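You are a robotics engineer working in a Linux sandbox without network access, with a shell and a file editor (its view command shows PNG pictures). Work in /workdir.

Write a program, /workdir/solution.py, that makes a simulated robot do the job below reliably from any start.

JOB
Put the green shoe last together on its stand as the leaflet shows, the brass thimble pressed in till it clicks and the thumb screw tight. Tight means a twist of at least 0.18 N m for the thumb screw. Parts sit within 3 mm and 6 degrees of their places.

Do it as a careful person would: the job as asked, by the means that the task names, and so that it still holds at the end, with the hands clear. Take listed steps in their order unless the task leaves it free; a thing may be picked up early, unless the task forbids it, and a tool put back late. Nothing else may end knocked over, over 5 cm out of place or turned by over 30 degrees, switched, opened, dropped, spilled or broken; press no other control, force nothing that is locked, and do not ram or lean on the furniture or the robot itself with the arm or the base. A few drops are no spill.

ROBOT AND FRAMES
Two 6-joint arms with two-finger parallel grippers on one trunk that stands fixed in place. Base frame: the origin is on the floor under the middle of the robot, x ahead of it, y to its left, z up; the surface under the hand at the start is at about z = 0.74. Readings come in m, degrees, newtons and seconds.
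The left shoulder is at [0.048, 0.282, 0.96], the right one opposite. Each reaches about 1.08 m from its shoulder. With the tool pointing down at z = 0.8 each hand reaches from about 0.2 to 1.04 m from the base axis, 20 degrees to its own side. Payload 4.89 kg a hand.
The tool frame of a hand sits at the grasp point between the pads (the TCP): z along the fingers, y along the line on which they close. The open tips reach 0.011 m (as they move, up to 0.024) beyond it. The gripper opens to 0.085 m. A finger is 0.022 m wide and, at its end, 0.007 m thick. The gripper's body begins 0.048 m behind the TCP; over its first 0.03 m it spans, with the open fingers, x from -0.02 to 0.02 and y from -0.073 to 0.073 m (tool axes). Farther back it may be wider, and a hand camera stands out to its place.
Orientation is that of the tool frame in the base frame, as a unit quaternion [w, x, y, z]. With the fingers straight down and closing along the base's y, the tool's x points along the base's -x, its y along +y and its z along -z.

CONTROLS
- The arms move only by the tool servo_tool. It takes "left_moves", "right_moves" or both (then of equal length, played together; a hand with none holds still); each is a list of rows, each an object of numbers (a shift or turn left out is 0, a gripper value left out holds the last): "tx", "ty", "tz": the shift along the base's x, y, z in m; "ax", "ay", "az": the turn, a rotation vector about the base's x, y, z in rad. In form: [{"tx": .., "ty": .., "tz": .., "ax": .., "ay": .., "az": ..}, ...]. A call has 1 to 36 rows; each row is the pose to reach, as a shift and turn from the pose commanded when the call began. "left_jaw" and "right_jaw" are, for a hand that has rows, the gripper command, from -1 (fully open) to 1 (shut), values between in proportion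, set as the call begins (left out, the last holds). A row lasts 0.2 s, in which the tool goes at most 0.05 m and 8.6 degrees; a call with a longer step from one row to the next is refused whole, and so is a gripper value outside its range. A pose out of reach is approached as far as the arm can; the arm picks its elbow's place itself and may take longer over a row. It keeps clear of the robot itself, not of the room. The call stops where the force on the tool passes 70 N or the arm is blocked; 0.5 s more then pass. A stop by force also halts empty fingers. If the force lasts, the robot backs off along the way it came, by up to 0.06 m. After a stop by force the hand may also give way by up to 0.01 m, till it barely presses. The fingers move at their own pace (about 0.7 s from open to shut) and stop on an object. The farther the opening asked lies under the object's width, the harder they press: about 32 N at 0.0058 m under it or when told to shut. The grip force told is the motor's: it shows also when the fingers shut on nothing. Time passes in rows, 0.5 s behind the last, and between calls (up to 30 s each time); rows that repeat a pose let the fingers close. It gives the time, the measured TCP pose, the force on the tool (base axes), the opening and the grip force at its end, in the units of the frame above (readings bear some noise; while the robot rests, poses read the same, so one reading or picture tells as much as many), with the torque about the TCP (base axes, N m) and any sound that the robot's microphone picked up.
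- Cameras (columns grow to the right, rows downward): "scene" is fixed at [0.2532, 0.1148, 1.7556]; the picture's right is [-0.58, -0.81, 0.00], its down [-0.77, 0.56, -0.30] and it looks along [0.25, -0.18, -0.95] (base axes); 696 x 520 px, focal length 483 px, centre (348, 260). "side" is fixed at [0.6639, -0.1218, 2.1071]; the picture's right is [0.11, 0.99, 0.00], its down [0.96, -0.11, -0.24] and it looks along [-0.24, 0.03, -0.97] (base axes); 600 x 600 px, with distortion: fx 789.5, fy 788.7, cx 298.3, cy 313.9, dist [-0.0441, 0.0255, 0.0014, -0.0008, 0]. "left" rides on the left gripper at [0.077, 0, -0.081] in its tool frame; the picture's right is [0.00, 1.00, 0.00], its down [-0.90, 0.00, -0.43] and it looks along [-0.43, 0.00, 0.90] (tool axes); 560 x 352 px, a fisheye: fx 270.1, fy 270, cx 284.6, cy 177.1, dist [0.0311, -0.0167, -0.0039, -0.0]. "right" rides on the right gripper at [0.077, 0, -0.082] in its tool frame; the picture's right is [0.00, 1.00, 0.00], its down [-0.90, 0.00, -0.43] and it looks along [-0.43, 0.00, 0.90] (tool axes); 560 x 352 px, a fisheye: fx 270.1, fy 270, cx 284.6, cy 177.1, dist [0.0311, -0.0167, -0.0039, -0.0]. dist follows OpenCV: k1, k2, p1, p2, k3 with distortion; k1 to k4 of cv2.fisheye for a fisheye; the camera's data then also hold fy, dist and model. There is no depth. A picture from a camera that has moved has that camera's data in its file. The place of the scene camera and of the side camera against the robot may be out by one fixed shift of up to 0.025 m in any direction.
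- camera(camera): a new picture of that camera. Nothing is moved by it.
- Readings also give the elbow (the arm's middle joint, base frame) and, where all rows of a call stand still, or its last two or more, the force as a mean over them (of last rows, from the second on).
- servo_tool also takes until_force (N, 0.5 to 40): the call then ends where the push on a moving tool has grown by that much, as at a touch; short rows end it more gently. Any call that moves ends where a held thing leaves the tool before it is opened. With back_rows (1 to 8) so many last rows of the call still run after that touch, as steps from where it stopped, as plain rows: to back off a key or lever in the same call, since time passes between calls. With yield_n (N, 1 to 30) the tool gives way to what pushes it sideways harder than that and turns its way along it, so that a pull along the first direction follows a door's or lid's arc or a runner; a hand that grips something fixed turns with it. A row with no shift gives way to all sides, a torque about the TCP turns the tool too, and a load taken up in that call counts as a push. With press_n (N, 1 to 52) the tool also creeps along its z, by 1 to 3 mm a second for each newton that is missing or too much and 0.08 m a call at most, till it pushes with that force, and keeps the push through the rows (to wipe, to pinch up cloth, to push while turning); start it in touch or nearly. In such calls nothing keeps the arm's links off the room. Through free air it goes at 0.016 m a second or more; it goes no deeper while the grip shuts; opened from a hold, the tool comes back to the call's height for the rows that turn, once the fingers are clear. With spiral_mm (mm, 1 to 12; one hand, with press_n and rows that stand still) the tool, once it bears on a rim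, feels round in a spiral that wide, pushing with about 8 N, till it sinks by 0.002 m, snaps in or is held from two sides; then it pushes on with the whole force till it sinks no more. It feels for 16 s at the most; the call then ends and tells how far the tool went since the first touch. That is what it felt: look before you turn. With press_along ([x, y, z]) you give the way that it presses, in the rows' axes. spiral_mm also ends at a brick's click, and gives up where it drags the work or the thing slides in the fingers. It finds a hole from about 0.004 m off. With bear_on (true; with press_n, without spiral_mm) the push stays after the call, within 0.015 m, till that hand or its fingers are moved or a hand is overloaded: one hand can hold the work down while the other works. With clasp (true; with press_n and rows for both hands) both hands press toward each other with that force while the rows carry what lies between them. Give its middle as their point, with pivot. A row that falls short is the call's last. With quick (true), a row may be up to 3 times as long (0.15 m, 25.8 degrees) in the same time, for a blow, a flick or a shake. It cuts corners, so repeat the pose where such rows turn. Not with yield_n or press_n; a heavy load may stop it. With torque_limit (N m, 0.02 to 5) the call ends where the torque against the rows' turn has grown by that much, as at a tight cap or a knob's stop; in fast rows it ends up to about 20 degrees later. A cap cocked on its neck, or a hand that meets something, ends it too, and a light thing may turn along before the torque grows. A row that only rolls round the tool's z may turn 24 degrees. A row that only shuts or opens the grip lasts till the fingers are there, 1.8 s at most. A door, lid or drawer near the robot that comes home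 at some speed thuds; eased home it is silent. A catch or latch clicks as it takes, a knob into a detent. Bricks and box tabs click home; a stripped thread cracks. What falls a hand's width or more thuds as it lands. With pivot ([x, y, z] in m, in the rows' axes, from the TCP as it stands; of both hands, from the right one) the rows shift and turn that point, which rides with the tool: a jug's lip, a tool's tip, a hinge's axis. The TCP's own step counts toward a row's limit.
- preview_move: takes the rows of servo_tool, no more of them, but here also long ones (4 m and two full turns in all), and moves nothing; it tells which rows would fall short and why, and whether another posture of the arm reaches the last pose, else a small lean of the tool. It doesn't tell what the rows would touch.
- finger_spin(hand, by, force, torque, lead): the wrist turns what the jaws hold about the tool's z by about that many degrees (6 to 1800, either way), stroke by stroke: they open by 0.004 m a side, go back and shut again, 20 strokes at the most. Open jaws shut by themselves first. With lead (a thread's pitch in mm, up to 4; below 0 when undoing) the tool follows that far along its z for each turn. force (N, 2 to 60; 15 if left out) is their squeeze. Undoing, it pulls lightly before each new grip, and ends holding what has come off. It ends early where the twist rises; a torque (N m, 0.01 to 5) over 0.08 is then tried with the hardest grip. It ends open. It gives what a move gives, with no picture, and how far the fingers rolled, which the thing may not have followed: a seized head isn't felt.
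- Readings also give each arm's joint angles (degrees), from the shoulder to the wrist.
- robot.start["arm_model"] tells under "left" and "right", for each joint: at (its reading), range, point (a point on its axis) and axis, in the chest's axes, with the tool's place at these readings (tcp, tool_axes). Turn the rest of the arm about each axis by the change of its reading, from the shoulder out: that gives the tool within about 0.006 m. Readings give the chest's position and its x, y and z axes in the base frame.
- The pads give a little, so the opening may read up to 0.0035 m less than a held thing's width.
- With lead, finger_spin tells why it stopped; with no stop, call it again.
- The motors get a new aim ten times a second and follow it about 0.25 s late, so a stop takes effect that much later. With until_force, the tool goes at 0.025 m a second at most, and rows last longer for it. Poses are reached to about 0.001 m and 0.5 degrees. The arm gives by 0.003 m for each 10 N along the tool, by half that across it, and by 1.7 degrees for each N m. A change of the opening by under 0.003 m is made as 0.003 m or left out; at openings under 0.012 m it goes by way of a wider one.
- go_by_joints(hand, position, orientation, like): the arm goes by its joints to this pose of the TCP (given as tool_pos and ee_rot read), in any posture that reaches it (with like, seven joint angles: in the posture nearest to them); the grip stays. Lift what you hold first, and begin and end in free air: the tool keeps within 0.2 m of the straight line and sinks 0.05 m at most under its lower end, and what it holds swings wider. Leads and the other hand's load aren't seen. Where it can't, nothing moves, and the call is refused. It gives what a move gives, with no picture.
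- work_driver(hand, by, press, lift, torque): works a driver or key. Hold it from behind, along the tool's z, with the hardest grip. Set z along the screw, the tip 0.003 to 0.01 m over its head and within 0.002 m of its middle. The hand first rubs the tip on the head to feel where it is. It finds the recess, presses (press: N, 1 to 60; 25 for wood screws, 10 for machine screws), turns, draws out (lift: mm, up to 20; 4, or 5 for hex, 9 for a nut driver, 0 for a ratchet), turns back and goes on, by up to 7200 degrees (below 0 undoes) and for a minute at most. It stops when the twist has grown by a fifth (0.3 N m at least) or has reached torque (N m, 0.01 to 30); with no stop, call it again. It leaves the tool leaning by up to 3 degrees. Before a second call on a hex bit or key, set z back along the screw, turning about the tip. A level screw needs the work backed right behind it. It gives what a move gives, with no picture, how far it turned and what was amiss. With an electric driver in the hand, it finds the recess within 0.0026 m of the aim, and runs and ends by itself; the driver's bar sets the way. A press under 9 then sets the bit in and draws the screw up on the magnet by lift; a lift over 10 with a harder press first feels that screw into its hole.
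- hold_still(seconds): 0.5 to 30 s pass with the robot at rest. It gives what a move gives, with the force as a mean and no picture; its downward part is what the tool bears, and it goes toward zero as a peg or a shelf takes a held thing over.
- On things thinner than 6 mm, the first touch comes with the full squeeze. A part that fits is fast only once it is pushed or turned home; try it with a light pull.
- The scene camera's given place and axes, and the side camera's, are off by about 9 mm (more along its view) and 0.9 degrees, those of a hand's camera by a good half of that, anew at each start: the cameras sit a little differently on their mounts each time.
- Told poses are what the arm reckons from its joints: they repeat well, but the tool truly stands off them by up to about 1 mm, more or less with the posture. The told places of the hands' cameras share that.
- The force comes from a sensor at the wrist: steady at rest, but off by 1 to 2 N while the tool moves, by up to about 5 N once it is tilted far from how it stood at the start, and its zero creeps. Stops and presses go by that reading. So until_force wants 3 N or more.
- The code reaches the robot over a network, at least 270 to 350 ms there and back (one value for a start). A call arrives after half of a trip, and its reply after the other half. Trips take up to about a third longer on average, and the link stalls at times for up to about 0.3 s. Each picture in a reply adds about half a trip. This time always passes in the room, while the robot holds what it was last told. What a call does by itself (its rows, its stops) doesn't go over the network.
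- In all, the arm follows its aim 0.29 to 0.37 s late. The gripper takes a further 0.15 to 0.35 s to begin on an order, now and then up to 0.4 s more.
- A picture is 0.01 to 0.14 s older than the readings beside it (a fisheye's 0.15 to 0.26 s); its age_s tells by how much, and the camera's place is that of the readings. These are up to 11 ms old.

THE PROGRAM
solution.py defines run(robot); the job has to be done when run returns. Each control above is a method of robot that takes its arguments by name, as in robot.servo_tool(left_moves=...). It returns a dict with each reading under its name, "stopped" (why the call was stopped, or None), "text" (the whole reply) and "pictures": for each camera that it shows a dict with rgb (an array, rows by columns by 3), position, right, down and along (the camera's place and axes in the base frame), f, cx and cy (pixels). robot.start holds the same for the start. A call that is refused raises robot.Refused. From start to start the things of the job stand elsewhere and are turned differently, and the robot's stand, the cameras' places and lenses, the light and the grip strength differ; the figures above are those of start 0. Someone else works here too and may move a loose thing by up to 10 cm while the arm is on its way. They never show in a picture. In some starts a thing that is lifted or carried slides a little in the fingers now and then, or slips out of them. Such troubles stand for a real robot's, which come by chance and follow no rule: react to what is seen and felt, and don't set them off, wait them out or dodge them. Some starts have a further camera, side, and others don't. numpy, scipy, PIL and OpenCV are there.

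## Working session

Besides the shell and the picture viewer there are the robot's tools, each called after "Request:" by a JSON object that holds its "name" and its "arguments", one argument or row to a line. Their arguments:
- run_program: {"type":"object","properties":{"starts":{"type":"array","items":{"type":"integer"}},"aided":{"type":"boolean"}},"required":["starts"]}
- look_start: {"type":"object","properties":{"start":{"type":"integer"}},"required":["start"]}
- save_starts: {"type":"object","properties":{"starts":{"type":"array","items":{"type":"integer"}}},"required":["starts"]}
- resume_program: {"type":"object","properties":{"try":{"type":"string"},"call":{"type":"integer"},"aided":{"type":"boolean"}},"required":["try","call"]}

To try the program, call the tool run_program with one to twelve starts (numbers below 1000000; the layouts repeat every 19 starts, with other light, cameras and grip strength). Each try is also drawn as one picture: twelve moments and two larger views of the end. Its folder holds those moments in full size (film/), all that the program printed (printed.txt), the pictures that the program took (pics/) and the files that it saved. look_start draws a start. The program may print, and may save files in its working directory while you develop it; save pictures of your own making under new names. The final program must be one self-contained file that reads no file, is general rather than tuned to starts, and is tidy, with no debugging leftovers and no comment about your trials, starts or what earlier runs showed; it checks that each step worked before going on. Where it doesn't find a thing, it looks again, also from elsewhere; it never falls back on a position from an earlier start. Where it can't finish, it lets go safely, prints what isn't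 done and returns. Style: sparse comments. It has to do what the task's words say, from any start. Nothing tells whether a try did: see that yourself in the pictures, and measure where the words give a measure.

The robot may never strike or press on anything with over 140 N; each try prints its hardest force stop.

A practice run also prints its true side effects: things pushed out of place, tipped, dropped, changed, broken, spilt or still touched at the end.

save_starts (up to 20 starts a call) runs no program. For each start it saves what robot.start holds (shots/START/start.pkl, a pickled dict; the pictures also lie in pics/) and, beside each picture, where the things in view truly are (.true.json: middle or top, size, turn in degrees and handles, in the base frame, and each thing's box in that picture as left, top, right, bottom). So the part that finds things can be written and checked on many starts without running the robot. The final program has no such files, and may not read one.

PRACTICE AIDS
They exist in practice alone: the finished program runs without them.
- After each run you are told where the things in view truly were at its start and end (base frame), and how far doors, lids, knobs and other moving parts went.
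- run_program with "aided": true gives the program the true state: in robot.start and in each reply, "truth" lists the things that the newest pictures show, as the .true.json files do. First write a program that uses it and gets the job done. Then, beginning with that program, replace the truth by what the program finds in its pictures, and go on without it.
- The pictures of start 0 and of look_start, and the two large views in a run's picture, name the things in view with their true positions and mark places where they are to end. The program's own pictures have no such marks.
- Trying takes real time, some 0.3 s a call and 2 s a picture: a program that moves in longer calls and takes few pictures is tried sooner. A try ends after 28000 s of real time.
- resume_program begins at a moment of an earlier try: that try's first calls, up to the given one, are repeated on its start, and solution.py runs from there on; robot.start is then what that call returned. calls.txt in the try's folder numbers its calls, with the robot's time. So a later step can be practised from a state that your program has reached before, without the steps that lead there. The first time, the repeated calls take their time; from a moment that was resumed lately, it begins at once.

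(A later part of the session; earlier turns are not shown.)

```bash
cd /workdir/dev; cat src/c_vision.py
```

```text
# ---------------------------------------------------------------- vision

class Camera:
    """What is learnt about the hand camera during the job."""

    def __init__(self):
        self.mount = np.eye(4)
        self.table_colour = np.ones(3, np.float32)


class View:
    def __init__(self, camera, picture, hand, gap, stand):
        u, _, vt = np.linalg.svd(np.c_[picture["right"], picture["down"], picture["along"]])
        self.camera, self.hand, self.gap, self.stand = camera, hand, gap, stand
        self.earlier = None     # the first view from the same place
        self.told = frame(picture["position"], u @ vt)
        self.rgb = np.asarray(picture["rgb"])
        self.focal = np.array([picture["f"], picture["fy"]])
        self.centre = np.array([picture["cx"], picture["cy"]])
        self.lens = np.r_[np.array(picture["dist"])[3::-1], 1]

    @property
    def pose(self):
        return self.told @ self.camera.mount

    def project(self, points):
        local = carry(inv(self.pose), points)
        radius = np.hypot(local[..., 0], local[..., 1]) + 1e-12
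        angle = np.minimum(np.arctan2(radius, local[..., 2]), 1.4)
        scale = angle * np.polyval(self.lens, angle ** 2) / radius
        return local[..., :2] * scale[..., None] * self.focal + self.centre

    def cover(self, pieces, grow=0):
        return fill(map(self.project, pieces), self.rgb.shape[:2], grow)

    @cached_property
    def usable(self):
        """Pixels inside the lens's circle that the hand doesn't hide."""
        rows, columns = np.indices(self.rgb.shape[:2])
        inside = np.hypot(columns - self.centre[0], rows - self.centre[1]) < 0.98 * self.focal[0]
        palm = box((-0.02, 0.016), (-0.025, 0.025), (-0.078, -0.052))
        hidden = self.cover(carry(self.hand, [*finger_boxes(self.gap), palm]), 2)
        return cv2.erode((inside & ~hidden).astype(np.uint8), np.ones((7, 7)), borderValue=0).astype(np.float32)

    @cached_property
    def channels(self):
        """Colour measures that are near 0 on the table, in light and in shade."""
        red, green, blue = np.moveaxis(self.rgb / self.camera.table_colour, 2, 0)
        light = (red + green + blue) / 3
        cool = (blue - 0.6 * red - 0.4 * green) / (light + 0.4)
        greenness = (green - 0.7 * red - 0.3 * blue) / (light + 0.4)
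        steel = np.clip(cool, -0.03, 0.2)
        around = cv2.medianBlur(np.uint8(1000 * cv2.blur(steel, (5, 5)) + 30.5), 91) / np.float32(1000) - 0.03
        return {"light": np.log(light + 0.15), "dark": -light, "green": greenness, "cool": cool,
                "hue": np.log((blue + 0.03) / (red + 0.03)),
                "brass": (np.minimum(red, green) - blue) / (light + 0.4),
                "steel": steel - np.clip(around, -0.01, 0.03) - np.maximum(greenness - 0.1, 0),
                "slate": cool / (light + 0.3) - np.maximum(greenness - 0.05, 0)}

    def smooth(self, channel):
        return cv2.GaussianBlur(self.channels[channel], (0, 0), 1.0)

    def bare(self, without=None):
        """From 0 to 1, how much each pixel looks like the table, or belongs to the one thing that is left out."""
        like = np.clip(2 - np.hypot(self.smooth("cool") / 0.03, self.smooth("green") / 0.025), 0, 1)
        if without:
            like[self.cover(carry(without[1], without[0].pieces), 4)] = 1
        return like

    def likeness(self, colour):
        """From 0 to 1, how much each pixel looks like that colour."""
        return self.steel if colour == "steel" else ramp(self.smooth(colour), *COLOUR_RANGE[colour])

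    @cached_property
    def steel(self):
        """The screw is bluer than the table, though not in bulk as the wall is, and less blue than the stand."""
        stand = carry(self.stand, STAND.pieces)
        like = ramp(self.smooth("steel"), *COLOUR_RANGE["steel"]) * ~self.cover(stand, 3)
        size = round(0.017 * self.focal[0] / max(self.pose[2, 3] - TABLE_Z, 0.1))
        patches = np.uint8(cv2.GaussianBlur(like, (0, 0), 2) > 0.25)
        like *= 1 - (cv2.dilate(cv2.erode(patches, disc(size)), disc(2 * size)) & cv2.dilate(patches, disc(2)))
        hue, top = self.smooth("hue"), self.cover(stand[:, 1::2]) & (self.smooth("green") < 0.05)
        slab = cv2.erode(np.uint8(top), disc(2)) * self.usable > 0
        if slab.any():
            paler = ramp(np.median(hue[slab]) - hue, 0.035, 0.07) * (hue > 0.02) * slab
            like += cv2.morphologyEx(paler, cv2.MORPH_OPEN, disc(2))
        return like * ~self.cover(carry(self.stand, STAND_PINS), 2)

    @cached_property
    def wood(self):
        """Pixels of the parts block, behind which a thing may be hidden."""
        warm = (self.smooth("cool") < -0.07) & (self.smooth("green") < 0) & (self.smooth("brass") < 0.22)
        return np.float32(cv2.morphologyEx(np.uint8(warm), cv2.MORPH_OPEN, disc(3)))

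    def behind_stand(self, points):
        eye, top = self.pose[:3, 3], self.stand[2, 3] - 0.003
        crossing = eye + (points - eye) * (top - eye[2]) / (points[..., 2:] - eye[2])
        return (points[..., 2] < top) & (off_stand(self.stand, crossing) < 0)

    @cached_property
    def changed(self):
        """Pixels that differ from the first view from the same place."""
        now, then = (np.log(cv2.GaussianBlur(np.float32(view.rgb), (0, 0), 0.8) + 25) for view in (self, self.earlier))
        now -= np.median(now - then, (0, 1))
        change = np.maximum(now - cv2.dilate(then, disc(2)), cv2.erode(then, disc(2)) - now).max(2)
        return cv2.dilate(cv2.medianBlur(change, 5), disc(3)) > 0.07

    def overhead(self, image, grid):
        """The image on a grid of points, and where it is known."""
        u, v = np.moveaxis(self.project(grid).astype(np.float32), 2, 0)
        return cv2.remap(image, u, v, cv2.INTER_LINEAR), cv2.remap(self.usable, u, v, cv2.INTER_NEAREST)


COLOUR_RANGE = {"green": (0.06, 0.16), "brass": (0.2, 0.35), "steel": (0.015, 0.075), "slate": (0.04, 0.1)}
EDGE_STRENGTH = {"green": 0.012, "brass": 0.025, "steel": 0.007, "slate": 0.008, "dark": 0.015}


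def ramp(values, low, high):
    return np.clip((values - low) / (high - low), 0, 1)


def fill(polygons, size, grow=0):
    mask = np.zeros(size, np.uint8)
    for points in polygons:
        cv2.fillConvexPoly(mask, cv2.convexHull(np.round(points * 16).astype(np.int32)), 1, shift=4)
    return cv2.dilate(mask, disc(grow)) > 0


def disc(radius):
    return cv2.getStructuringElement(cv2.MORPH_ELLIPSE, (2 * radius + 1,) * 2)


def sample(image, pixels):
    return map_coordinates(image, [pixels[..., 1], pixels[..., 0]], order=1, mode="nearest")


def plane_grid(centre, half, pitch):
    x, y = np.meshgrid(*(np.arange(-h, h + pitch / 2, pitch) for h in np.broadcast_to(half, 2)), indexing="ij")
    return np.stack([x, y, 0 * x], 2) + centre


def mirror_face(shape, pose, eye):
    """The flat face of the screw's head that the eye sees, and what stands before it. It looks like the table."""
    if shape is not SCREW:
        return [], []
    *shaft, head = carry(pose, shape.pieces)
    return ([head[20:]], []) if (eye - head[10]) @ pose[:3, 2] > 0 else ([head[:20]], shaft)


def sweep(shape, views, centre, radius):
    """Poses of a resting shape near centre, each with its overlap with the shape's colour, best first."""
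    extent = norm(carry(shape.rest, shape.pieces), axis=2).max()
    pitch = extent / 24
    margin = round(0.018 / pitch) + 1
    half = 36 + margin
    grid = plane_grid(centre, radius + half * pitch, pitch)
    maps = [view.overhead(view.likeness(shape.colour), grid) for view in views]

    def cast(pieces, eye):
        rays = (piece - eye for piece in pieces)
        shadows = (eye + ray * (centre[2] - eye[2]) / np.minimum(ray[:, 2:], -0.01) for ray in rays)
        return fill([(shadow - centre)[:, 1::-1] / pitch + half for shadow in shadows], (2 * half + 1,) * 2)

    def total(image, mask):
        return cv2.matchTemplate(image, np.float32(mask), cv2.TM_CCORR)

    matches = []
    for yaw in range(0, 360, 10):
        pose, shared, either = shape.resting(centre, yaw), 0, 1
        for view, (like, known) in zip(views, maps):
            eye = view.pose[:3, 3]
            face, front = mirror_face(shape, pose, eye)
            inside = cast(carry(pose, shape.pieces), eye) & ~cast(face, eye) | cast(front, eye)
            ring = cv2.dilate(np.uint8(inside), disc(margin)) - cv2.dilate(np.uint8(inside), disc(1))
            shared += total(like * known, inside)
            either += np.maximum(total(known, inside), 0.7 * inside.sum()) + total(like * known, ring)
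        score = shared / either
        i, j = np.unravel_index(score.argmax(), score.shape)
        matches.append((score[i, j], shape.resting(grid[i + half, j + half], yaw)))
    scores = np.array([score for score, _ in matches])
    peaks = (scores >= np.roll(scores, 1)) & (scores >= np.roll(scores, -1))
    return [matches[k] for k in np.argsort(-scores) if peaks[k]]


def outline(view, shape, pose, beside=()):
    """Points of the shape on its visible outline, with the outward normals in the picture."""
    placed = carry(pose, shape.pieces)
    points, normals = [], []
    for piece, corners in zip(shape.pieces, view.project(placed)):
        a = cv2.convexHull(corners.astype(np.float32), returnPoints=False)[:, 0]
        for i, j in zip(a, np.roll(a, -1)):
            step = corners[j] - corners[i]
            length = np.hypot(*step)
            count = max(1, round(length / 3)) if length > 1 else 0
            points += [piece[i] + (piece[j] - piece[i]) * (k + 0.5) / count for k in range(count)]
            normals += [(step[1] / length, -step[0] / length)] * count if count else []
    points, normals = np.reshape(points, (-1, 3)), np.reshape(normals, (-1, 2))
    pixels = view.project(carry(pose, points))
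    covered = view.cover(placed)
    for other, other_pose in beside:
        covered |= view.cover(carry(other_pose, other.pieces), 3)
    for face in mirror_face(shape, pose, view.pose[:3, 3])[0]:
        covered |= view.cover([face], 3)
    keep = (sample(covered.astype(np.float32), pixels + 2 * normals) < 0.3) & (sample(view.usable, pixels) > 0.9)
    if shape is not STAND:
        keep &= (sample(view.wood, pixels - 3 * normals) < 0.5) & ~view.behind_stand(carry(pose, points))
    if shape.unsure:
        keep &= ~np.all((points / MM > shape.unsure[0]) & (points / MM < shape.unsure[1]), axis=1)
    return points[keep], normals[keep]


def hole_rims(view, shape, pose, beside=()):
    hidden = any(other is PLUGS.get(shape) for other, _ in beside) or -view.pose[:3, 2] @ pose[:3, 2] < 0.3
    points = np.reshape([circle(radius, centre) for radius, centre in shape.holes if not hidden], (-1, 20, 3))
    pixels = view.project(carry(pose, points))
    step = np.roll(pixels, -1, 1) - np.roll(pixels, 1, 1)
    normals = step[..., ::-1] * (1, -1) / norm(step, axis=2, keepdims=True)
    normals *= np.sign(np.sum(normals * (pixels - pixels.mean(1, keepdims=True)), 2, keepdims=True))
    keep = sample(view.usable, pixels) > 0.9
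    return points[keep], normals[keep]


def strongest(image, pixels, normals, window, order):
    """Along each normal, the place and strength of the best falling edge (order 1) or bright line (order 2)."""
    offsets = np.arange(-window - 3, window + 3.01, 0.5)
    line = pixels[:, None] + normals[:, None] * offsets[:, None]
    across = (normals[:, ::-1] * (-1, 1))[:, None]
    profile = sum(sample(image, line + side * across) for side in (-1.2, 0, 1.2)) / 3
    response = -2 * gaussian_filter1d(profile, 2, axis=1, order=order)[:, 5:-5]
    rows, best = np.arange(len(pixels)), response[:, 1:-1].argmax(1) + 1
    before, peak, after = (response[rows, best + k] for k in (-1, 0, 1))
    fine = (before - after) / (2 * (before - 2 * peak + after) - 1e-9)
    found = pixels + normals * (offsets[5:-5][best] + 0.5 * np.clip(fine, -1, 1))[:, None]
    return found, peak * (np.abs(fine) <= 0.5)


def fit(shape, views, pose, spread, pivot=None, windows=(8, 5, 3, 2, 2), beside=()):
    """Refines a pose on the outline and hole rims. spread: expected error in mm and degrees about the pivot.

    Returns the pose and the share of the outline and rims that lies on an edge.
    """
    pivot = frame(carry(pose, shape.pieces.mean((0, 1)))) if pivot is None else pivot
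    spread = in_si(spread)

    def moved(x):
        return pivot @ nudge(x * spread) @ inv(pivot) @ pose

    def misses(x, marks):
        now = moved(x)
        return np.concatenate([np.sum((view.project(carry(now, points)) - found) * normals, 1)
                               for view, points, normals, found in marks])

    x = np.zeros(6)
    for window in windows:
        marks, totals, now = [], [], moved(x)
        for view in views:
            for source, colour in ((outline, shape.colour), (hole_rims, "dark")):
                points, normals = source(view, shape, now, beside)
                found, strength = strongest(view.channels[colour], view.project(carry(now, points)), normals, window, 1)
                good = strength > EDGE_STRENGTH[colour]
                marks.append((view, points[good], normals[good], found[good]))
                totals.append(len(points))
        trust = np.repeat([0.5, 2] * len(views), [len(mark[1]) for mark in marks])
        for _ in range(3):
            miss = misses(x, marks)
            slope = np.array([(misses(x + 1e-3 * unit, marks) - miss) * 1e3 for unit in np.eye(6)])
            weight = trust / (1 + (miss / (0.3 * window)) ** 2)
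            x = x - np.linalg.solve(slope * weight @ slope.T + np.eye(6), slope * weight @ miss + x)
    return moved(x), trust @ (np.abs(misses(x, marks)) < 1) / max(np.dot([0.5, 2] * len(views), totals), 15)


def refit(shape, views, pose, spread, pivot=None, beside=()):
    """Like fit, for a shape that may have moved much."""
    fits = [fit(shape, views, pose, spread, pivot, (*wide, 5, 3, 2, 2), beside) for wide in ((), (14, 8), (26, 14, 8))]
    return max(fits, key=lambda found: found[1])


ON_TOP = (10, 10, 0.5, 0.3, 0.3, 10)


def locate(shape, views, centre, radius):
    """Finds a resting shape near centre. Returns its pose and how sure that is, from 0 to 1."""
    matches = sweep(shape, views, centre, radius)
    if norm(shape.spot(matches[0][1]) - centre) > 0.02:
        matches = sweep(shape, views, shape.spot(matches[0][1]), 0.02)
    fits = [(*fit(shape, views, pose, ON_TOP), score) for score, pose in matches[:4] if score > matches[0][0] - 0.2]
    pose, share, score = max(fits or [(matches[0][1], 0, 0)], key=lambda f: f[1] + f[2])
    return pose, min(share, score)


def fit_white_line(views, stand, calibrate=False, windows=(10, 6, 4, 3, 2, 2)):
    """Refines the stand's pose, and if asked the camera's mount, on the stand's white line."""
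    camera, (points, tangents) = views[0].camera, white_line()
    mount = camera.mount
    spread = np.r_[in_si((20, 20, 0.5, 0.2, 0.2, 10)), in_si((8, 8, 8, 1, 1, 1)) if calibrate else []]

    def placed(x):
        if calibrate:
            camera.mount = mount @ nudge((x * spread)[6:])
        return stand @ nudge((x * spread)[:6])

    def misses(x):
        now = carry(placed(x), points)
        return np.concatenate([np.sum((view.project(now[good]) - found) * normals, 1)
                               for view, good, normals, found in marks] + [0.3 * x])

    x = np.zeros(len(spread))
    for window in windows:
        marks, total, now = [], 0, placed(x)
        for view in views:
            pixels = view.project(carry(now, points))
            step = view.project(carry(now, points + MM * tangents)) - pixels
            normals = step[:, ::-1] * (1, -1) / norm(step, axis=1, keepdims=True)
            found, strength = strongest(view.channels["light"], pixels, normals, window, 2)
            seen = sample(view.usable, pixels) > 0.9
            good = seen & (strength > 0.02)
            marks.append((view, good, normals[good], found[good]))
            total += seen.sum()
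        x = least_squares(misses, x, loss="cauchy", f_scale=0.2 * window, max_nfev=12).x
    share = np.sum(np.abs(misses(x)[:-len(x)]) < 0.7) / max(total, 60)
    return placed(x), share


def candidates(shape, views, region, count):
    """Places in the region that have the shape's colour from all sides and bare table around them."""
    centre, half = region
    pitch = 0.003
    grid = plane_grid(np.r_[centre, TABLE_Z + 0.008], half, pitch)
    like = overhead_mean(views, lambda view: view.likeness(shape.colour), grid) ** 2
    bare = overhead_mean(views, View.bare, grid)
    size = norm(carry(shape.rest, shape.pieces)[..., :2], axis=2).max() / pitch
    score = cv2.GaussianBlur(like, (0, 0), size / 3) - 0.8 * cv2.GaussianBlur(like, (0, 0), size)
    score *= cv2.GaussianBlur(bare, (0, 0), size + 3) > 0.2
    peaks = np.argwhere((score >= cv2.dilate(score, disc(int(size / 2)))) & (score > 0.02))
    return [on_table(grid[i, j]) for i, j in sorted(peaks, key=lambda p: -score[tuple(p)])[:count]]


def overhead_mean(views, image, grid):
    """An image of each view on the grid, with most weight on the views that look straight down on each point."""
    total, weights = 0, 1e-6
    for view in views:
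        like, known = view.overhead(image(view), grid)
        rays = view.pose[:3, 3] - grid
        weight = known * (rays[..., 2] / norm(rays, axis=2)) ** 8
        total, weights = total + weight * like, weights + weight
    return (total / weights).astype(np.float32)


def bare_table(views, grid, without=None):
    """Where on the grid some view sees the table's top, or the one thing that is left out."""
    bare = np.max([np.prod(view.overhead(view.bare(without), grid), 0) for view in views], 0)
    return cv2.medianBlur(np.uint8(bare > 0.5), 3)


def on_grid(values, grid):
    """The values as a function of points."""
    pitch = grid[1, 0, 0] - grid[0, 0, 0]
    return lambda points: sample(values, (points - grid[0, 0])[..., 1::-1] / pitch)


def table_grid(pitch):
    return plane_grid(on_table(WORK_AREA[0]), WORK_AREA[1], pitch)


def table_edges(views):
    """The x of the table's front edge and the y of its right end, where the wall stands."""
    grid = table_grid(0.004)
    bare, xs, ys = bare_table(views, grid), grid[:, 0, 0], grid[0, :, 1]
    ahead = np.gradient(bare[:, np.abs(ys + 0.18) < 0.38].mean(1))
    leftward = np.gradient(bare[np.abs(xs - 0.52) < 0.16].mean(0))
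    return xs[np.argmax(ahead * (xs < 0.35))], ys[np.argmax(leftward * (ys < -0.5))]


def room_map(views, without, front):
    """Distance from points of the table to the nearest thing on it."""
    grid = table_grid(0.004)
    free = (overhead_mean(views, lambda view: view.bare(without), grid) > 0.7) | (grid[..., 0] < front + 0.012)
    return on_grid(0.004 * cv2.distanceTransform(cv2.medianBlur(np.uint8(free), 3), cv2.DIST_L2, 5), grid)


def leaflet_map(views, stand):
    """How far points lie behind the face of a leaflet: these are the wide things that reach to the table's back."""
    grid = table_grid(0.004)
    bare = cv2.morphologyEx(bare_table(views, grid), cv2.MORPH_OPEN, disc(1))
    things = (bare == 0) & (grid[..., 0] > stand[0, 3] + 0.07)
    _, labels = cv2.connectedComponents(np.uint8(things))
    border = np.r_[labels[-1], labels[grid[:, 0, 0] > stand[0, 3] + 0.17, -1]]
    foot = grey_closing(np.where(things & np.isin(labels, border), grid[..., 0], 1).min(0), 30)
    return lambda at: at[..., 0] - np.interp(at[..., 1], grid[0, :, 1], foot) - LEAFLET_LEAN * (at[..., 2] - TABLE_Z)


def best_views(views, point, count):
    seeing = [view for view in views if sample(view.usable, view.project(point[None]))[0] > 0.9]
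    return sorted(seeing, key=lambda view: norm(view.pose[:2, 3] - point[:2]))[:count]


def bare_around(shape, views, pose):
    """Share of bare table around a shape, in the view that shows most of it."""
    shares = []
    for view in views:
        pieces, size = carry(pose, shape.pieces), 0.012 * view.focal[0] / norm((view.pose - pose)[:3, 3])
        ring = view.cover(pieces, round(1.4 * size)) & ~view.cover(pieces, round(0.4 * size)) & (view.usable > 0)
        shares.append(view.bare()[ring].sum() / max(ring.sum(), 50))
    return max(shares)


def search(shape, views, region):
    """Poses at which the shape may rest in the region, the likeliest first."""
    found = []
    for place in candidates(shape, views, region, 16 if shape is SCREW else 6):
        near = best_views(views, place, 3)
        if near:
            score, pose = sweep(shape, near, place, 0.05 if shape is STAND else 0.025)[0]
            found.append((score * (bare_around(shape, near, pose) if shape is SCREW else 1), pose))
    return [(score, pose) for score, pose in sorted(found, key=lambda f: -f[0]) if score > 0.1]


def table_colour(views, region):
    """The commonest hue in the region, at its usual brightness."""
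    grid = plane_grid(on_table(region[0]), region[1], 0.004)
    seen = [view.overhead(cv2.blur(view.rgb.astype(np.float32), (3, 3)), grid) for view in views]
    colours = np.concatenate([rgb[known > 0] for rgb, known in seen]) + 1
    hues = np.log(colours[:, ::2] / colours[:, 1:2])
    counts, *edges = np.histogram2d(*hues.T, bins=100, range=[(-1, 1)] * 2)
    peak = np.unravel_index(cv2.GaussianBlur(counts, (0, 0), 1).argmax(), counts.shape)
    near = norm(hues - [edge[k] + 0.01 for edge, k in zip(edges, peak)], axis=1) < 0.06
    return (np.exp(np.insert(np.median(hues[near], 0), 1, 0)) * np.median(colours[near, 1])).astype(np.float32)
```

```bash
cd /workdir/dev; cat pe2.py; echo ------; cat pe3.py; echo -----; cat pd.py; echo ----; cat r13.py; echo ----; cat r14.py; echo ----; cat r15.py; echo; echo ----; cat hooks.py; ls /workdir /workdir/runs 2>/dev/null | head -80
```

```text
from pd import *
import itertools
ways = box(np.arange(-36, 36.1, 1), np.arange(-2, 6.1, 0.25))
def pix(shape, view, grip, span):
    head = frame(carry(grip, shape.pieces[-1].mean(0)))
    grips = np.array([frame((0, 0, slide * MM)) @ head @ about("y", swing) @ inv(head) @ grip for swing, slide in ways])
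    across = np.linspace(-span, span, 9)
    half = np.c_[np.sqrt(1 - across ** 2), across, 0 * across]
    eye = carry(inv(view.hand @ grip), view.pose[:3, 3])
    rims = np.array([half * corner[0] * (side * np.sign(eye[0]), 1, 0) + corner * UP for corner, side in ((shape.pieces[0, 0], 1), (shape.pieces[-1, 0], 1), (shape.pieces[-1, 20], 1), (shape.pieces[-1, 20], -1))])
    poses = view.hand @ grips
    pixels = view.project(np.einsum("nij,rpj->nrpi", poses[:, :3, :3], rims) + poses[:, None, None, :3, 3])
    pixels[:, 3, :, 1] = pixels[:, 2:, :, 1].max(1)
    return grips,pixels
D=[(*x,view(x[0],x[2])) for x in data() if x[3]<0]
PX={(i,s):pix(x[1],x[-1],x[4],s) for i,x in enumerate(D) for s in (0.6,0.8)}
def E(v,cw,sig,mode):
    im=np.dstack([v.channels['light'],cw*v.channels['green'],0.3*cw*v.channels['hue']]); im=cv2.GaussianBlur(im,(0,0),sig)
    g=norm(np.gradient(im,axis=0),axis=2)
    if mode=='sqrt': return np.sqrt(g/0.1)
    if mode=='log': return np.log(g+0.02)/2
    if mode=='peak':
        return g/(cv2.blur(g,(1,9))+0.02)/2
    return np.tanh(g/mode)
def ev(cw,sig,mode,span,P=(0.002,0.02),verbose=0):
    R={}
    for i,(r,sh,n,dx,grip,true,a,d,v) in enumerate(D):
        grips,px=PX[i,span]; each=sample(E(v,cw,sig,mode),px).mean(2); score=each.sum(1)-np.abs(ways)@P; k=score.argmax(); g=grips[k]
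        marg=score[k]-score[np.abs(ways[:,0]-ways[k,0])>8].max()
        tip=np.array([0,0,-PINS[sh].length]); ang=lambda g: np.arctan2(g[0,2],-g[2,2])/DEG
        lat=np.cross(true[:3,2],carry(g,tip)-carry(true,tip))[1]*1e3
        R.setdefault((sh.name,dx),[]).append((ang(g)-ang(true),lat,marg,each[k].mean()))
        if verbose and dx==-0.035: print(r[-3:],sh.name,n,f'a={a:.1f} d={d*1e3:.1f}',ways[k],each[k].round(2),f'lat {lat:.1f} marg {marg:.2f}')
    print(cw,sig,mode,span,' | '.join(f'{np.sqrt((x[:,0]**2).mean()):.1f} {np.sqrt((x[:,1]**2).mean()):.1f} {np.abs(x[:,1]).max():.1f} m{x[:,2].min():.2f}' for x in (np.array(x) for _,x in sorted(R.items()))))
if __name__=='__main__':
    for a in itertools.product((2,4),(0.7,),('sqrt','log','peak',0.3),(0.6,0.8)): ev(*a)
------
from pe2 import *
import pe2
def ev(cw,mode,W,P=(0.002,0.02),verbose=0):
    R={}
    for i,(r,sh,n,dx,grip,true,a,d,v) in enumerate(D):
        grips,px=PX[i,0.8]; each=sample(E(v,cw,0.7,mode),px).mean(2); score=each@W-np.abs(ways)@P; k=score.argmax(); g=grips[k]
        marg=score[k]-score[np.abs(ways[:,0]-ways[k,0])>8].max()
        tip=np.array([0,0,-PINS[sh].length]); ang=lambda g: np.arctan2(g[0,2],-g[2,2])/DEG
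        lat=np.cross(true[:3,2],carry(g,tip)-carry(true,tip))[1]*1e3
        R.setdefault((sh.name,dx),[]).append((ang(g)-ang(true),lat,marg,each[k].mean()))
        if verbose and dx==-0.035: print(r[-3:],sh.name,n,f'a={a:.1f} d={d*1e3:.1f}',ways[k],each[k].round(2),f'lat {lat:.1f} marg {marg:.2f}')
    print(cw,mode,W,P,' | '.join(f'{x[:,0].mean():.1f}~{x[:,0].std():.1f} {x[:,1].mean():.1f}~{x[:,1].std():.1f} {np.abs(x[:,1]).max():.1f} m{x[:,2].min():.2f}' for x in (np.array(x) for k,x in sorted(R.items()) if k[1]==-0.035)))
if __name__=='__main__':
    for a in itertools.product((3,5),('sqrt','log'),((2,1,1,1),(3,1,1,1),(2,.5,1,1)),((0.002,0.02),(0.005,0.05))): ev(*a)
-----
from show import *
def data(pat='050'):
    o=[]
    for r in sorted(glob.glob(f'/workdir/runs/{pat}_*')):
        f=open(r+'/pins.pkl','rb')
        while True:
            try: name,n,dx,grip,true,a,d=pickle.load(f)
            except EOFError: break
            o.append((r,SH[name],n,dx,grip,true,a,d))
    return o
if __name__=='__main__':
    ims=[]
    for r,sh,n,dx,grip,true,a,d in data():
        if dx!=-0.02: continue
        v=view(r,n); t=v.truth.get(TN[sh]); P=v.hand@true
        print(r[-3:],sh.name[:7],n,f'a={a:.1f} d={d*1e3:.1f}','tilt',t and t['tilt'], t and ((np.array(t['centre'])-carry(P,sh.middle))*1e3).round(1))
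        if sh is SCREW and len(ims)<24 and n%2==0 or 0:
            im=cv2.resize(v.rgb[125:265,225:345,::-1],None,fx=2.2,fy=2.2,interpolation=cv2.INTER_CUBIC); cv2.putText(im,f'{r[-3:]} {a:.0f}',(3,14),0,0.5,(0,0,255),1); ims.append(im)
    mont(ims,6,'/workdir/view/a.png')
----
_take_pin=Job.take_pin; _SW={}
def take_pin(self,shape,pose,hand):
    _take_pin(self,shape,pose,hand)
    k=_SW[shape]=_SW.get(shape,0)+1
    s=int(abs(self.stand[0,3])*1e4)%2*2-1
    if k<=2:
        a=s*(12 if k==1 else -20); c=frame(carry(self.grip,PINS[shape].head*UP))
        self.grip=c@about('y',a)@inv(c)@self.grip; log('  FAKE swing',shape.name,a)
Job.take_pin=take_pin
----
_set_pin=Job.set_pin; _DONE=set()
def set_pin(self,shape):
    if shape in _DONE: 
        if shape is SCREW: raise SystemExit
        return _set_pin(self,shape)
    _DONE.add(shape)
    rng=np.random.default_rng(int(self.stand[0,3]*1e5)+len(self.placed)); pin=PINS[shape]
    self.fetch(shape)
    for k in range(5):
        laid=self.put_down(self.free_lane(np.array([0.42,-0.3,0.74]),0.08))
        found=self.close_look(shape,shape.resting(shape.spot(laid),shape.yaw(laid)))
        if not found: raise Trouble('lost')
        pose=found[0]; nominal=slanted_grasp(shape,pose); c=frame(carry(inv(nominal),carry(pose,pin.head*UP)))
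        a,d=(rng.uniform(-22,12),rng.uniform(-0.003,0.0)) if k else (0,0)
        hand=nominal@c@about('y',a)@inv(c)@frame((0,0,d))
        self.take_pin(shape,pose,hand); true=self.grip; self.grip=inv(nominal)@pose; self.grip[1,3]=0
        seat=self.seat(shape)
        slant = tool((0, 0, 0), 0, -np.arctan2(self.grip[0, 2], -self.grip[2, 2]) / DEG)
        entry = frame(seat[:3, 3] + pin.length * UP - carry(slant, self.grip[:3, 3])) @ slant
        self.convey(raised(entry,0.02))
        for dx,dz in ((0,0.012),(-0.02,0.012),(-0.035,0.008)):
            self.arm.move(frame((dx,0,dz))@entry); self.check_load(); v=self.look()
            pickle.dump((shape.name,v.n,dx,self.grip,true,a,d),open('pins.pkl','ab'))
        self.grip=true
    self.put_down(self.free_lane(np.array([0.42,-0.3,0.74]),0.08)); raise Trouble('cycle done')
Job.set_pin=set_pin
_run14=run
def run(robot):
    with suppress(SystemExit): _run14(robot)
----
def run(robot):
    a=Arm(robot,'right'); t=raised(a.pose,0.015); log(a.pose[:3,3]*1e3,a.gap)
    for k in range(3):
        a.follow(a.path(a.pose,t,0.005)+[t]*2); log(six(a.pose,t),a.gap,[l for l in a.reply['text'].split('\n') if not l.startswith(('left','chest'))])

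----


# ---- development hooks
import pickle, sys, time
np.set_printoptions(suppress=True, linewidth=200, precision=2)
TN={STAND:'last stand',FOREPART:'last forepart',HEEL:'last heel',INSTEP:'instep block',THIMBLE:'last thimble',SCREW:'thumb screw'}
_LOG=open('log.txt','w',buffering=1); _print=print
def log(*a): _print(*a,file=_LOG)
def print(*a): log(">>>",*a); (str(a[0])[:7]=="Trouble") or _print(*a)
def six(a,b): return (difference(a,b)/np.repeat([MM,DEG],3)).round(1)
def who(n=2):
    f=sys._getframe(n); o=[]
    while f and len(o)<2:
        if 'self' in f.f_locals and isinstance(f.f_locals['self'],Job) and f.f_code.co_name[0]!='<': o.append(f.f_code.co_name)
        f=f.f_back
    return '<'.join(o)
_N=[0]; _J=[None]
def _look(self):
    _J[0]=self
    r=self.robot.camera(camera="right"); picture=r["pictures"]["right"]
    v=View(self.camera, picture, self.arm.pose, self.arm.gap, self.stand); v.n=_N[0]; _N[0]+=1; v.truth=r.get('truth')
    pickle.dump(dict(pic=picture,hand=v.hand,gap=v.gap,mount=self.camera.mount,colour=self.camera.table_colour,truth=r.get('truth'),who=who(),stand=self.stand,placed={k.name:p for k,p in self.placed.items()},load=self.load and self.load.name,grip=self.grip,overview=[o.n for o in self.overview if hasattr(o,'n')]),open(f'v{v.n:03d}.pkl','wb'))
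    x=''
    if self.load and r.get('truth'):
        for t in r['truth']:
            if t['name']==TN[self.load]: x=f"true in hand {(carry(inv(v.hand),t['centre'])*1e3).round(1)} tilt {t['tilt']} yaw-hand {wrap(t['yaw']-tool_yaw(v.hand)):.0f}"
    if x or not who().startswith(('survey','calib','insp','look_ar')): log(f'  look {v.n} {who()} {x}')
    return v
Job.look=_look
def _notes(l): return [x[:200] for x in l['text'].split('\n') if not x.startswith(('left_','right_','chest','clock','right joints','left joints')) and 'as much as was asked' not in x]
_follow=Arm.follow
def follow(self,poses,gap=None,**o):
    r=_follow(self,poses,gap,**o); l=self.reply; t=_notes(l)
    if (o and (not r or 'press_n' in o)) or t or not r or (gap==0 and len(poses)==6): log(f"  {l['clock']:.0f}s {who()} {list(o.values())[:1]}{' spiral' if 'spiral_mm' in o else ''} ok={r} off={six(self.pose,poses[-1])[:3]} z={self.pose[2,3]:.4f} F={self.reading('ft_force')} gap={self.gap}",*t, l['stopped'][:90] if not r and not o else '')
    return r
Arm.follow=follow
_fit=fit
def fit(shape,views,pose,spread,*a,**k):
    p,q=_fit(shape,views,pose,spread,*a,**k)
    if sys._getframe(1).f_code.co_name not in ('locate','locate_stray','<listcomp>','refit'):
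        c=frame(shape.pieces.mean((0,1))); S=_J[0].stand; w=who()
        log(f'  fit {shape.name} {w} share={q:.2f} change={six(inv(pose@c)@p@c,np.eye(4))}', f'on stand={six(inv(S)@p@c,c)}' if w.startswith('insp') else '')
        pickle.dump((shape.name,[v.n for v in views],pose,p,q),open('fits.pkl','ab'))
    return p,q
_refit=refit
def refit(shape,views,pose,*a,**k):
    p,q=_refit(shape,views,pose,*a,**k); c=frame(shape.pieces.mean((0,1))); S=_J[0].stand; w=who()
    log(f'  fit {shape.name} {w} share={q:.2f} change={six(inv(pose@c)@p@c,np.eye(4))}', f'on stand={six(inv(S)@p@c,c)}' if w.startswith('insp') else '')
    pickle.dump((shape.name,[v.n for v in views],pose,p,q),open('fits.pkl','ab')); return p,q
_locate=locate
def locate(shape,views,centre,radius,*a,**k):
    p,q=_locate(shape,views,centre,radius,*a,**k); log(f'  locate {shape.name} sure={q:.2f} at {(shape.spot(p)*1e3).round(1)} yaw {shape.yaw(p):.1f} moved {norm(shape.spot(p)-centre)*1e3:.0f}')
    pickle.dump((shape.name,[v.n for v in views],p,p,q),open('fits.pkl','ab')); return p,q
_search=search
def search(shape,views,region,*a,**k):
    f=_search(shape,views,region,*a,**k); log(f'  search {shape.name}',[(round(float(s),2),(shape.spot(p)[:2]*1e3).round().tolist()) for s,p in f[:4]]); return f
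_fwl=fit_white_line
def fit_white_line(views,stand,*a,**k):
    p,q=_fwl(views,stand,*a,**k); log(f'  line share={q:.2f} at {(p[:3,3]*1e3).round(1)} yaw {STAND.yaw(p):.1f} mount {six(views[0].camera.mount,np.eye(4))}'); return p,q
def _wrap(name):
    f=getattr(Job,name)
    def g(self,*a,**k):
        r=f(self,*a,**k); log(f'  {name} ->',np.round(float(r),4)); return r
    setattr(Job,name,g)
for _n in ('head_height','lower_home'): _wrap(_n)
_crowding=crowding
def crowding(*a):
    c=_crowding(*a)
    if sys._getframe(1).f_code.co_name=='handy_grasp': log(f'  crowding {c:.1f} yaw {tool_yaw(a[0]):.0f}')
    return c
_grasps=grasps
def grasps(shape,pose,*a):
    t=time.process_time(); o=_grasps(shape,pose,*a)
    log(f'  grasps {shape.name} n={len(o)} {time.process_time()-t:.1f}s',[(round(float(c)),round(float(tool_yaw(h))),round(float(np.arccos(np.clip(-h[2,2],-1,1))/DEG)),round(float(w*1e3))) for c,h,w in o[:4]]); return o
_id=identify
def identify(shape,views,point,*a):
    p,q=_id(shape,views,point,*a); log(f'  identify {shape.name} sure={q:.2f} middle {(carry(p,shape.middle)*1e3).round(1)} tilt {np.arccos(np.clip(p[2,2],-1,1))/DEG:.0f} views {[v.n for v in views]}',*[f"TRUE {t['centre']} tilt {t['tilt']}" for t in views[-1].truth or [] if t['name']==TN[shape]])
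    pickle.dump((shape.name,[v.n for v in views],p,p,q),open('fits.pkl','ab')); return p,q
_sp=stray_points
def stray_points(shape,views,region,near,*a,**k):
    o=_sp(shape,views,region,near,*a,**k); log(f'  stray_points {shape.name} near {(near*1e3).round()}',[(x*1e3).round().tolist() for x in o[:3]]); return o
_te=table_edges
def table_edges(v):
    o=_te(v); log('  edges',np.round(o,3)); return o
_fl=Job.free_lane
def free_lane(self,spot,enough):
    t=time.process_time(); o=_fl(self,spot,enough); log(f'  lane from {(spot[:2]*1e3).round()} to {(o.lane[:2,3]*1e3).round()} yaw {heading(o.lane[:3,0]):.0f} room {self.room(o.lane[None,:3,3])[0]:.3f} hands {len(o.hands)} {time.process_time()-t:.1f}s'); return o
Job.free_lane=free_lane
class _Robot:
    def __init__(s,r): s.r=r
    def __getattr__(s,n): return getattr(s.r,n)
    def finger_spin(s,**k):
        l=s.r.finger_spin(**k); log(f"  {l['clock']:.0f}s spin",l['right_tool_pos'],*_notes(l)); return l
_run=run
def run(robot): _run(_Robot(robot))
def restore(robot, run, n):
    job=Job(_Robot(robot)); _J[0]=job; import glob; run=glob.glob(f'/workdir/runs/{run}*')[0]; L=lambda k: pickle.load(open(f'{run}/v{k:03d}.pkl','rb')); d=L(n); SH={s.name:s for s in TN}
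    job.camera.mount=d['mount']; job.camera.table_colour=d['colour']; job.stand=d['stand']; job.placed={SH[s]:p for s,p in d['placed'].items()}
    job.load=SH.get(d['load']); job.grip=d['grip']
    job.overview=[View(job.camera,e['pic'],e['hand'],e['gap'],job.stand) for e in map(L,d['overview'])]; job.front,job.wall=table_edges(job.overview); job.leaflet=leaflet_map(job.overview,job.stand)
    V=[View(job.camera,e['pic'],e['hand'],e['gap'],None) for e in map(L,range(13))]; job.first_surveys={1:V[:7],0:V[7:]}; return job
def go(job,until=lambda job: False,most=5,first=1):
    class Done(Exception): pass
    sl=job.steps_left
    def steps():
        if until(job): raise Done
        return sl()
    job.steps_left=steps
    for troubles in range(first,first+most):
        try: job.work(troubles); break
        except Done: break
        except (Trouble, job.robot.Refused) as t: print(f"Trouble: {t}")
/workdir:
__pycache__
dev
pics
runs
shots
solution.py
start0
view

/workdir/runs:
002_start5
003_start0
004_start12
005_start9
006_start19
006_start20
006_start21
006_start22
006_start23
006_start24
006_start25
007_start0
008_start0
009_start19
010_start19
011_start19
012_start1
012_start2
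013_start1
014_start1
014_start2
014_start3
014_start4
015_start1
015_start3
015_start4
016_start1
016_start4
017_start1
017_start3
017_start4
017_start6
018_start10
018_start3
018_start4
018_start6
019_start10
020_start38
020_start39
020_start40
020_start41
020_start42
020_start43
020_start44
020_start45
020_start46
020_start47
020_start48
020_start49
021_start29
021_start30
021_start32
021_start33
021_start35
021_start37
022_start29
023_start33
024_start57
024_start58
024_start59
024_start60
024_start61
024_start62
024_start63
024_start64
024_start65
024_start66
025_start62
025_start63
```

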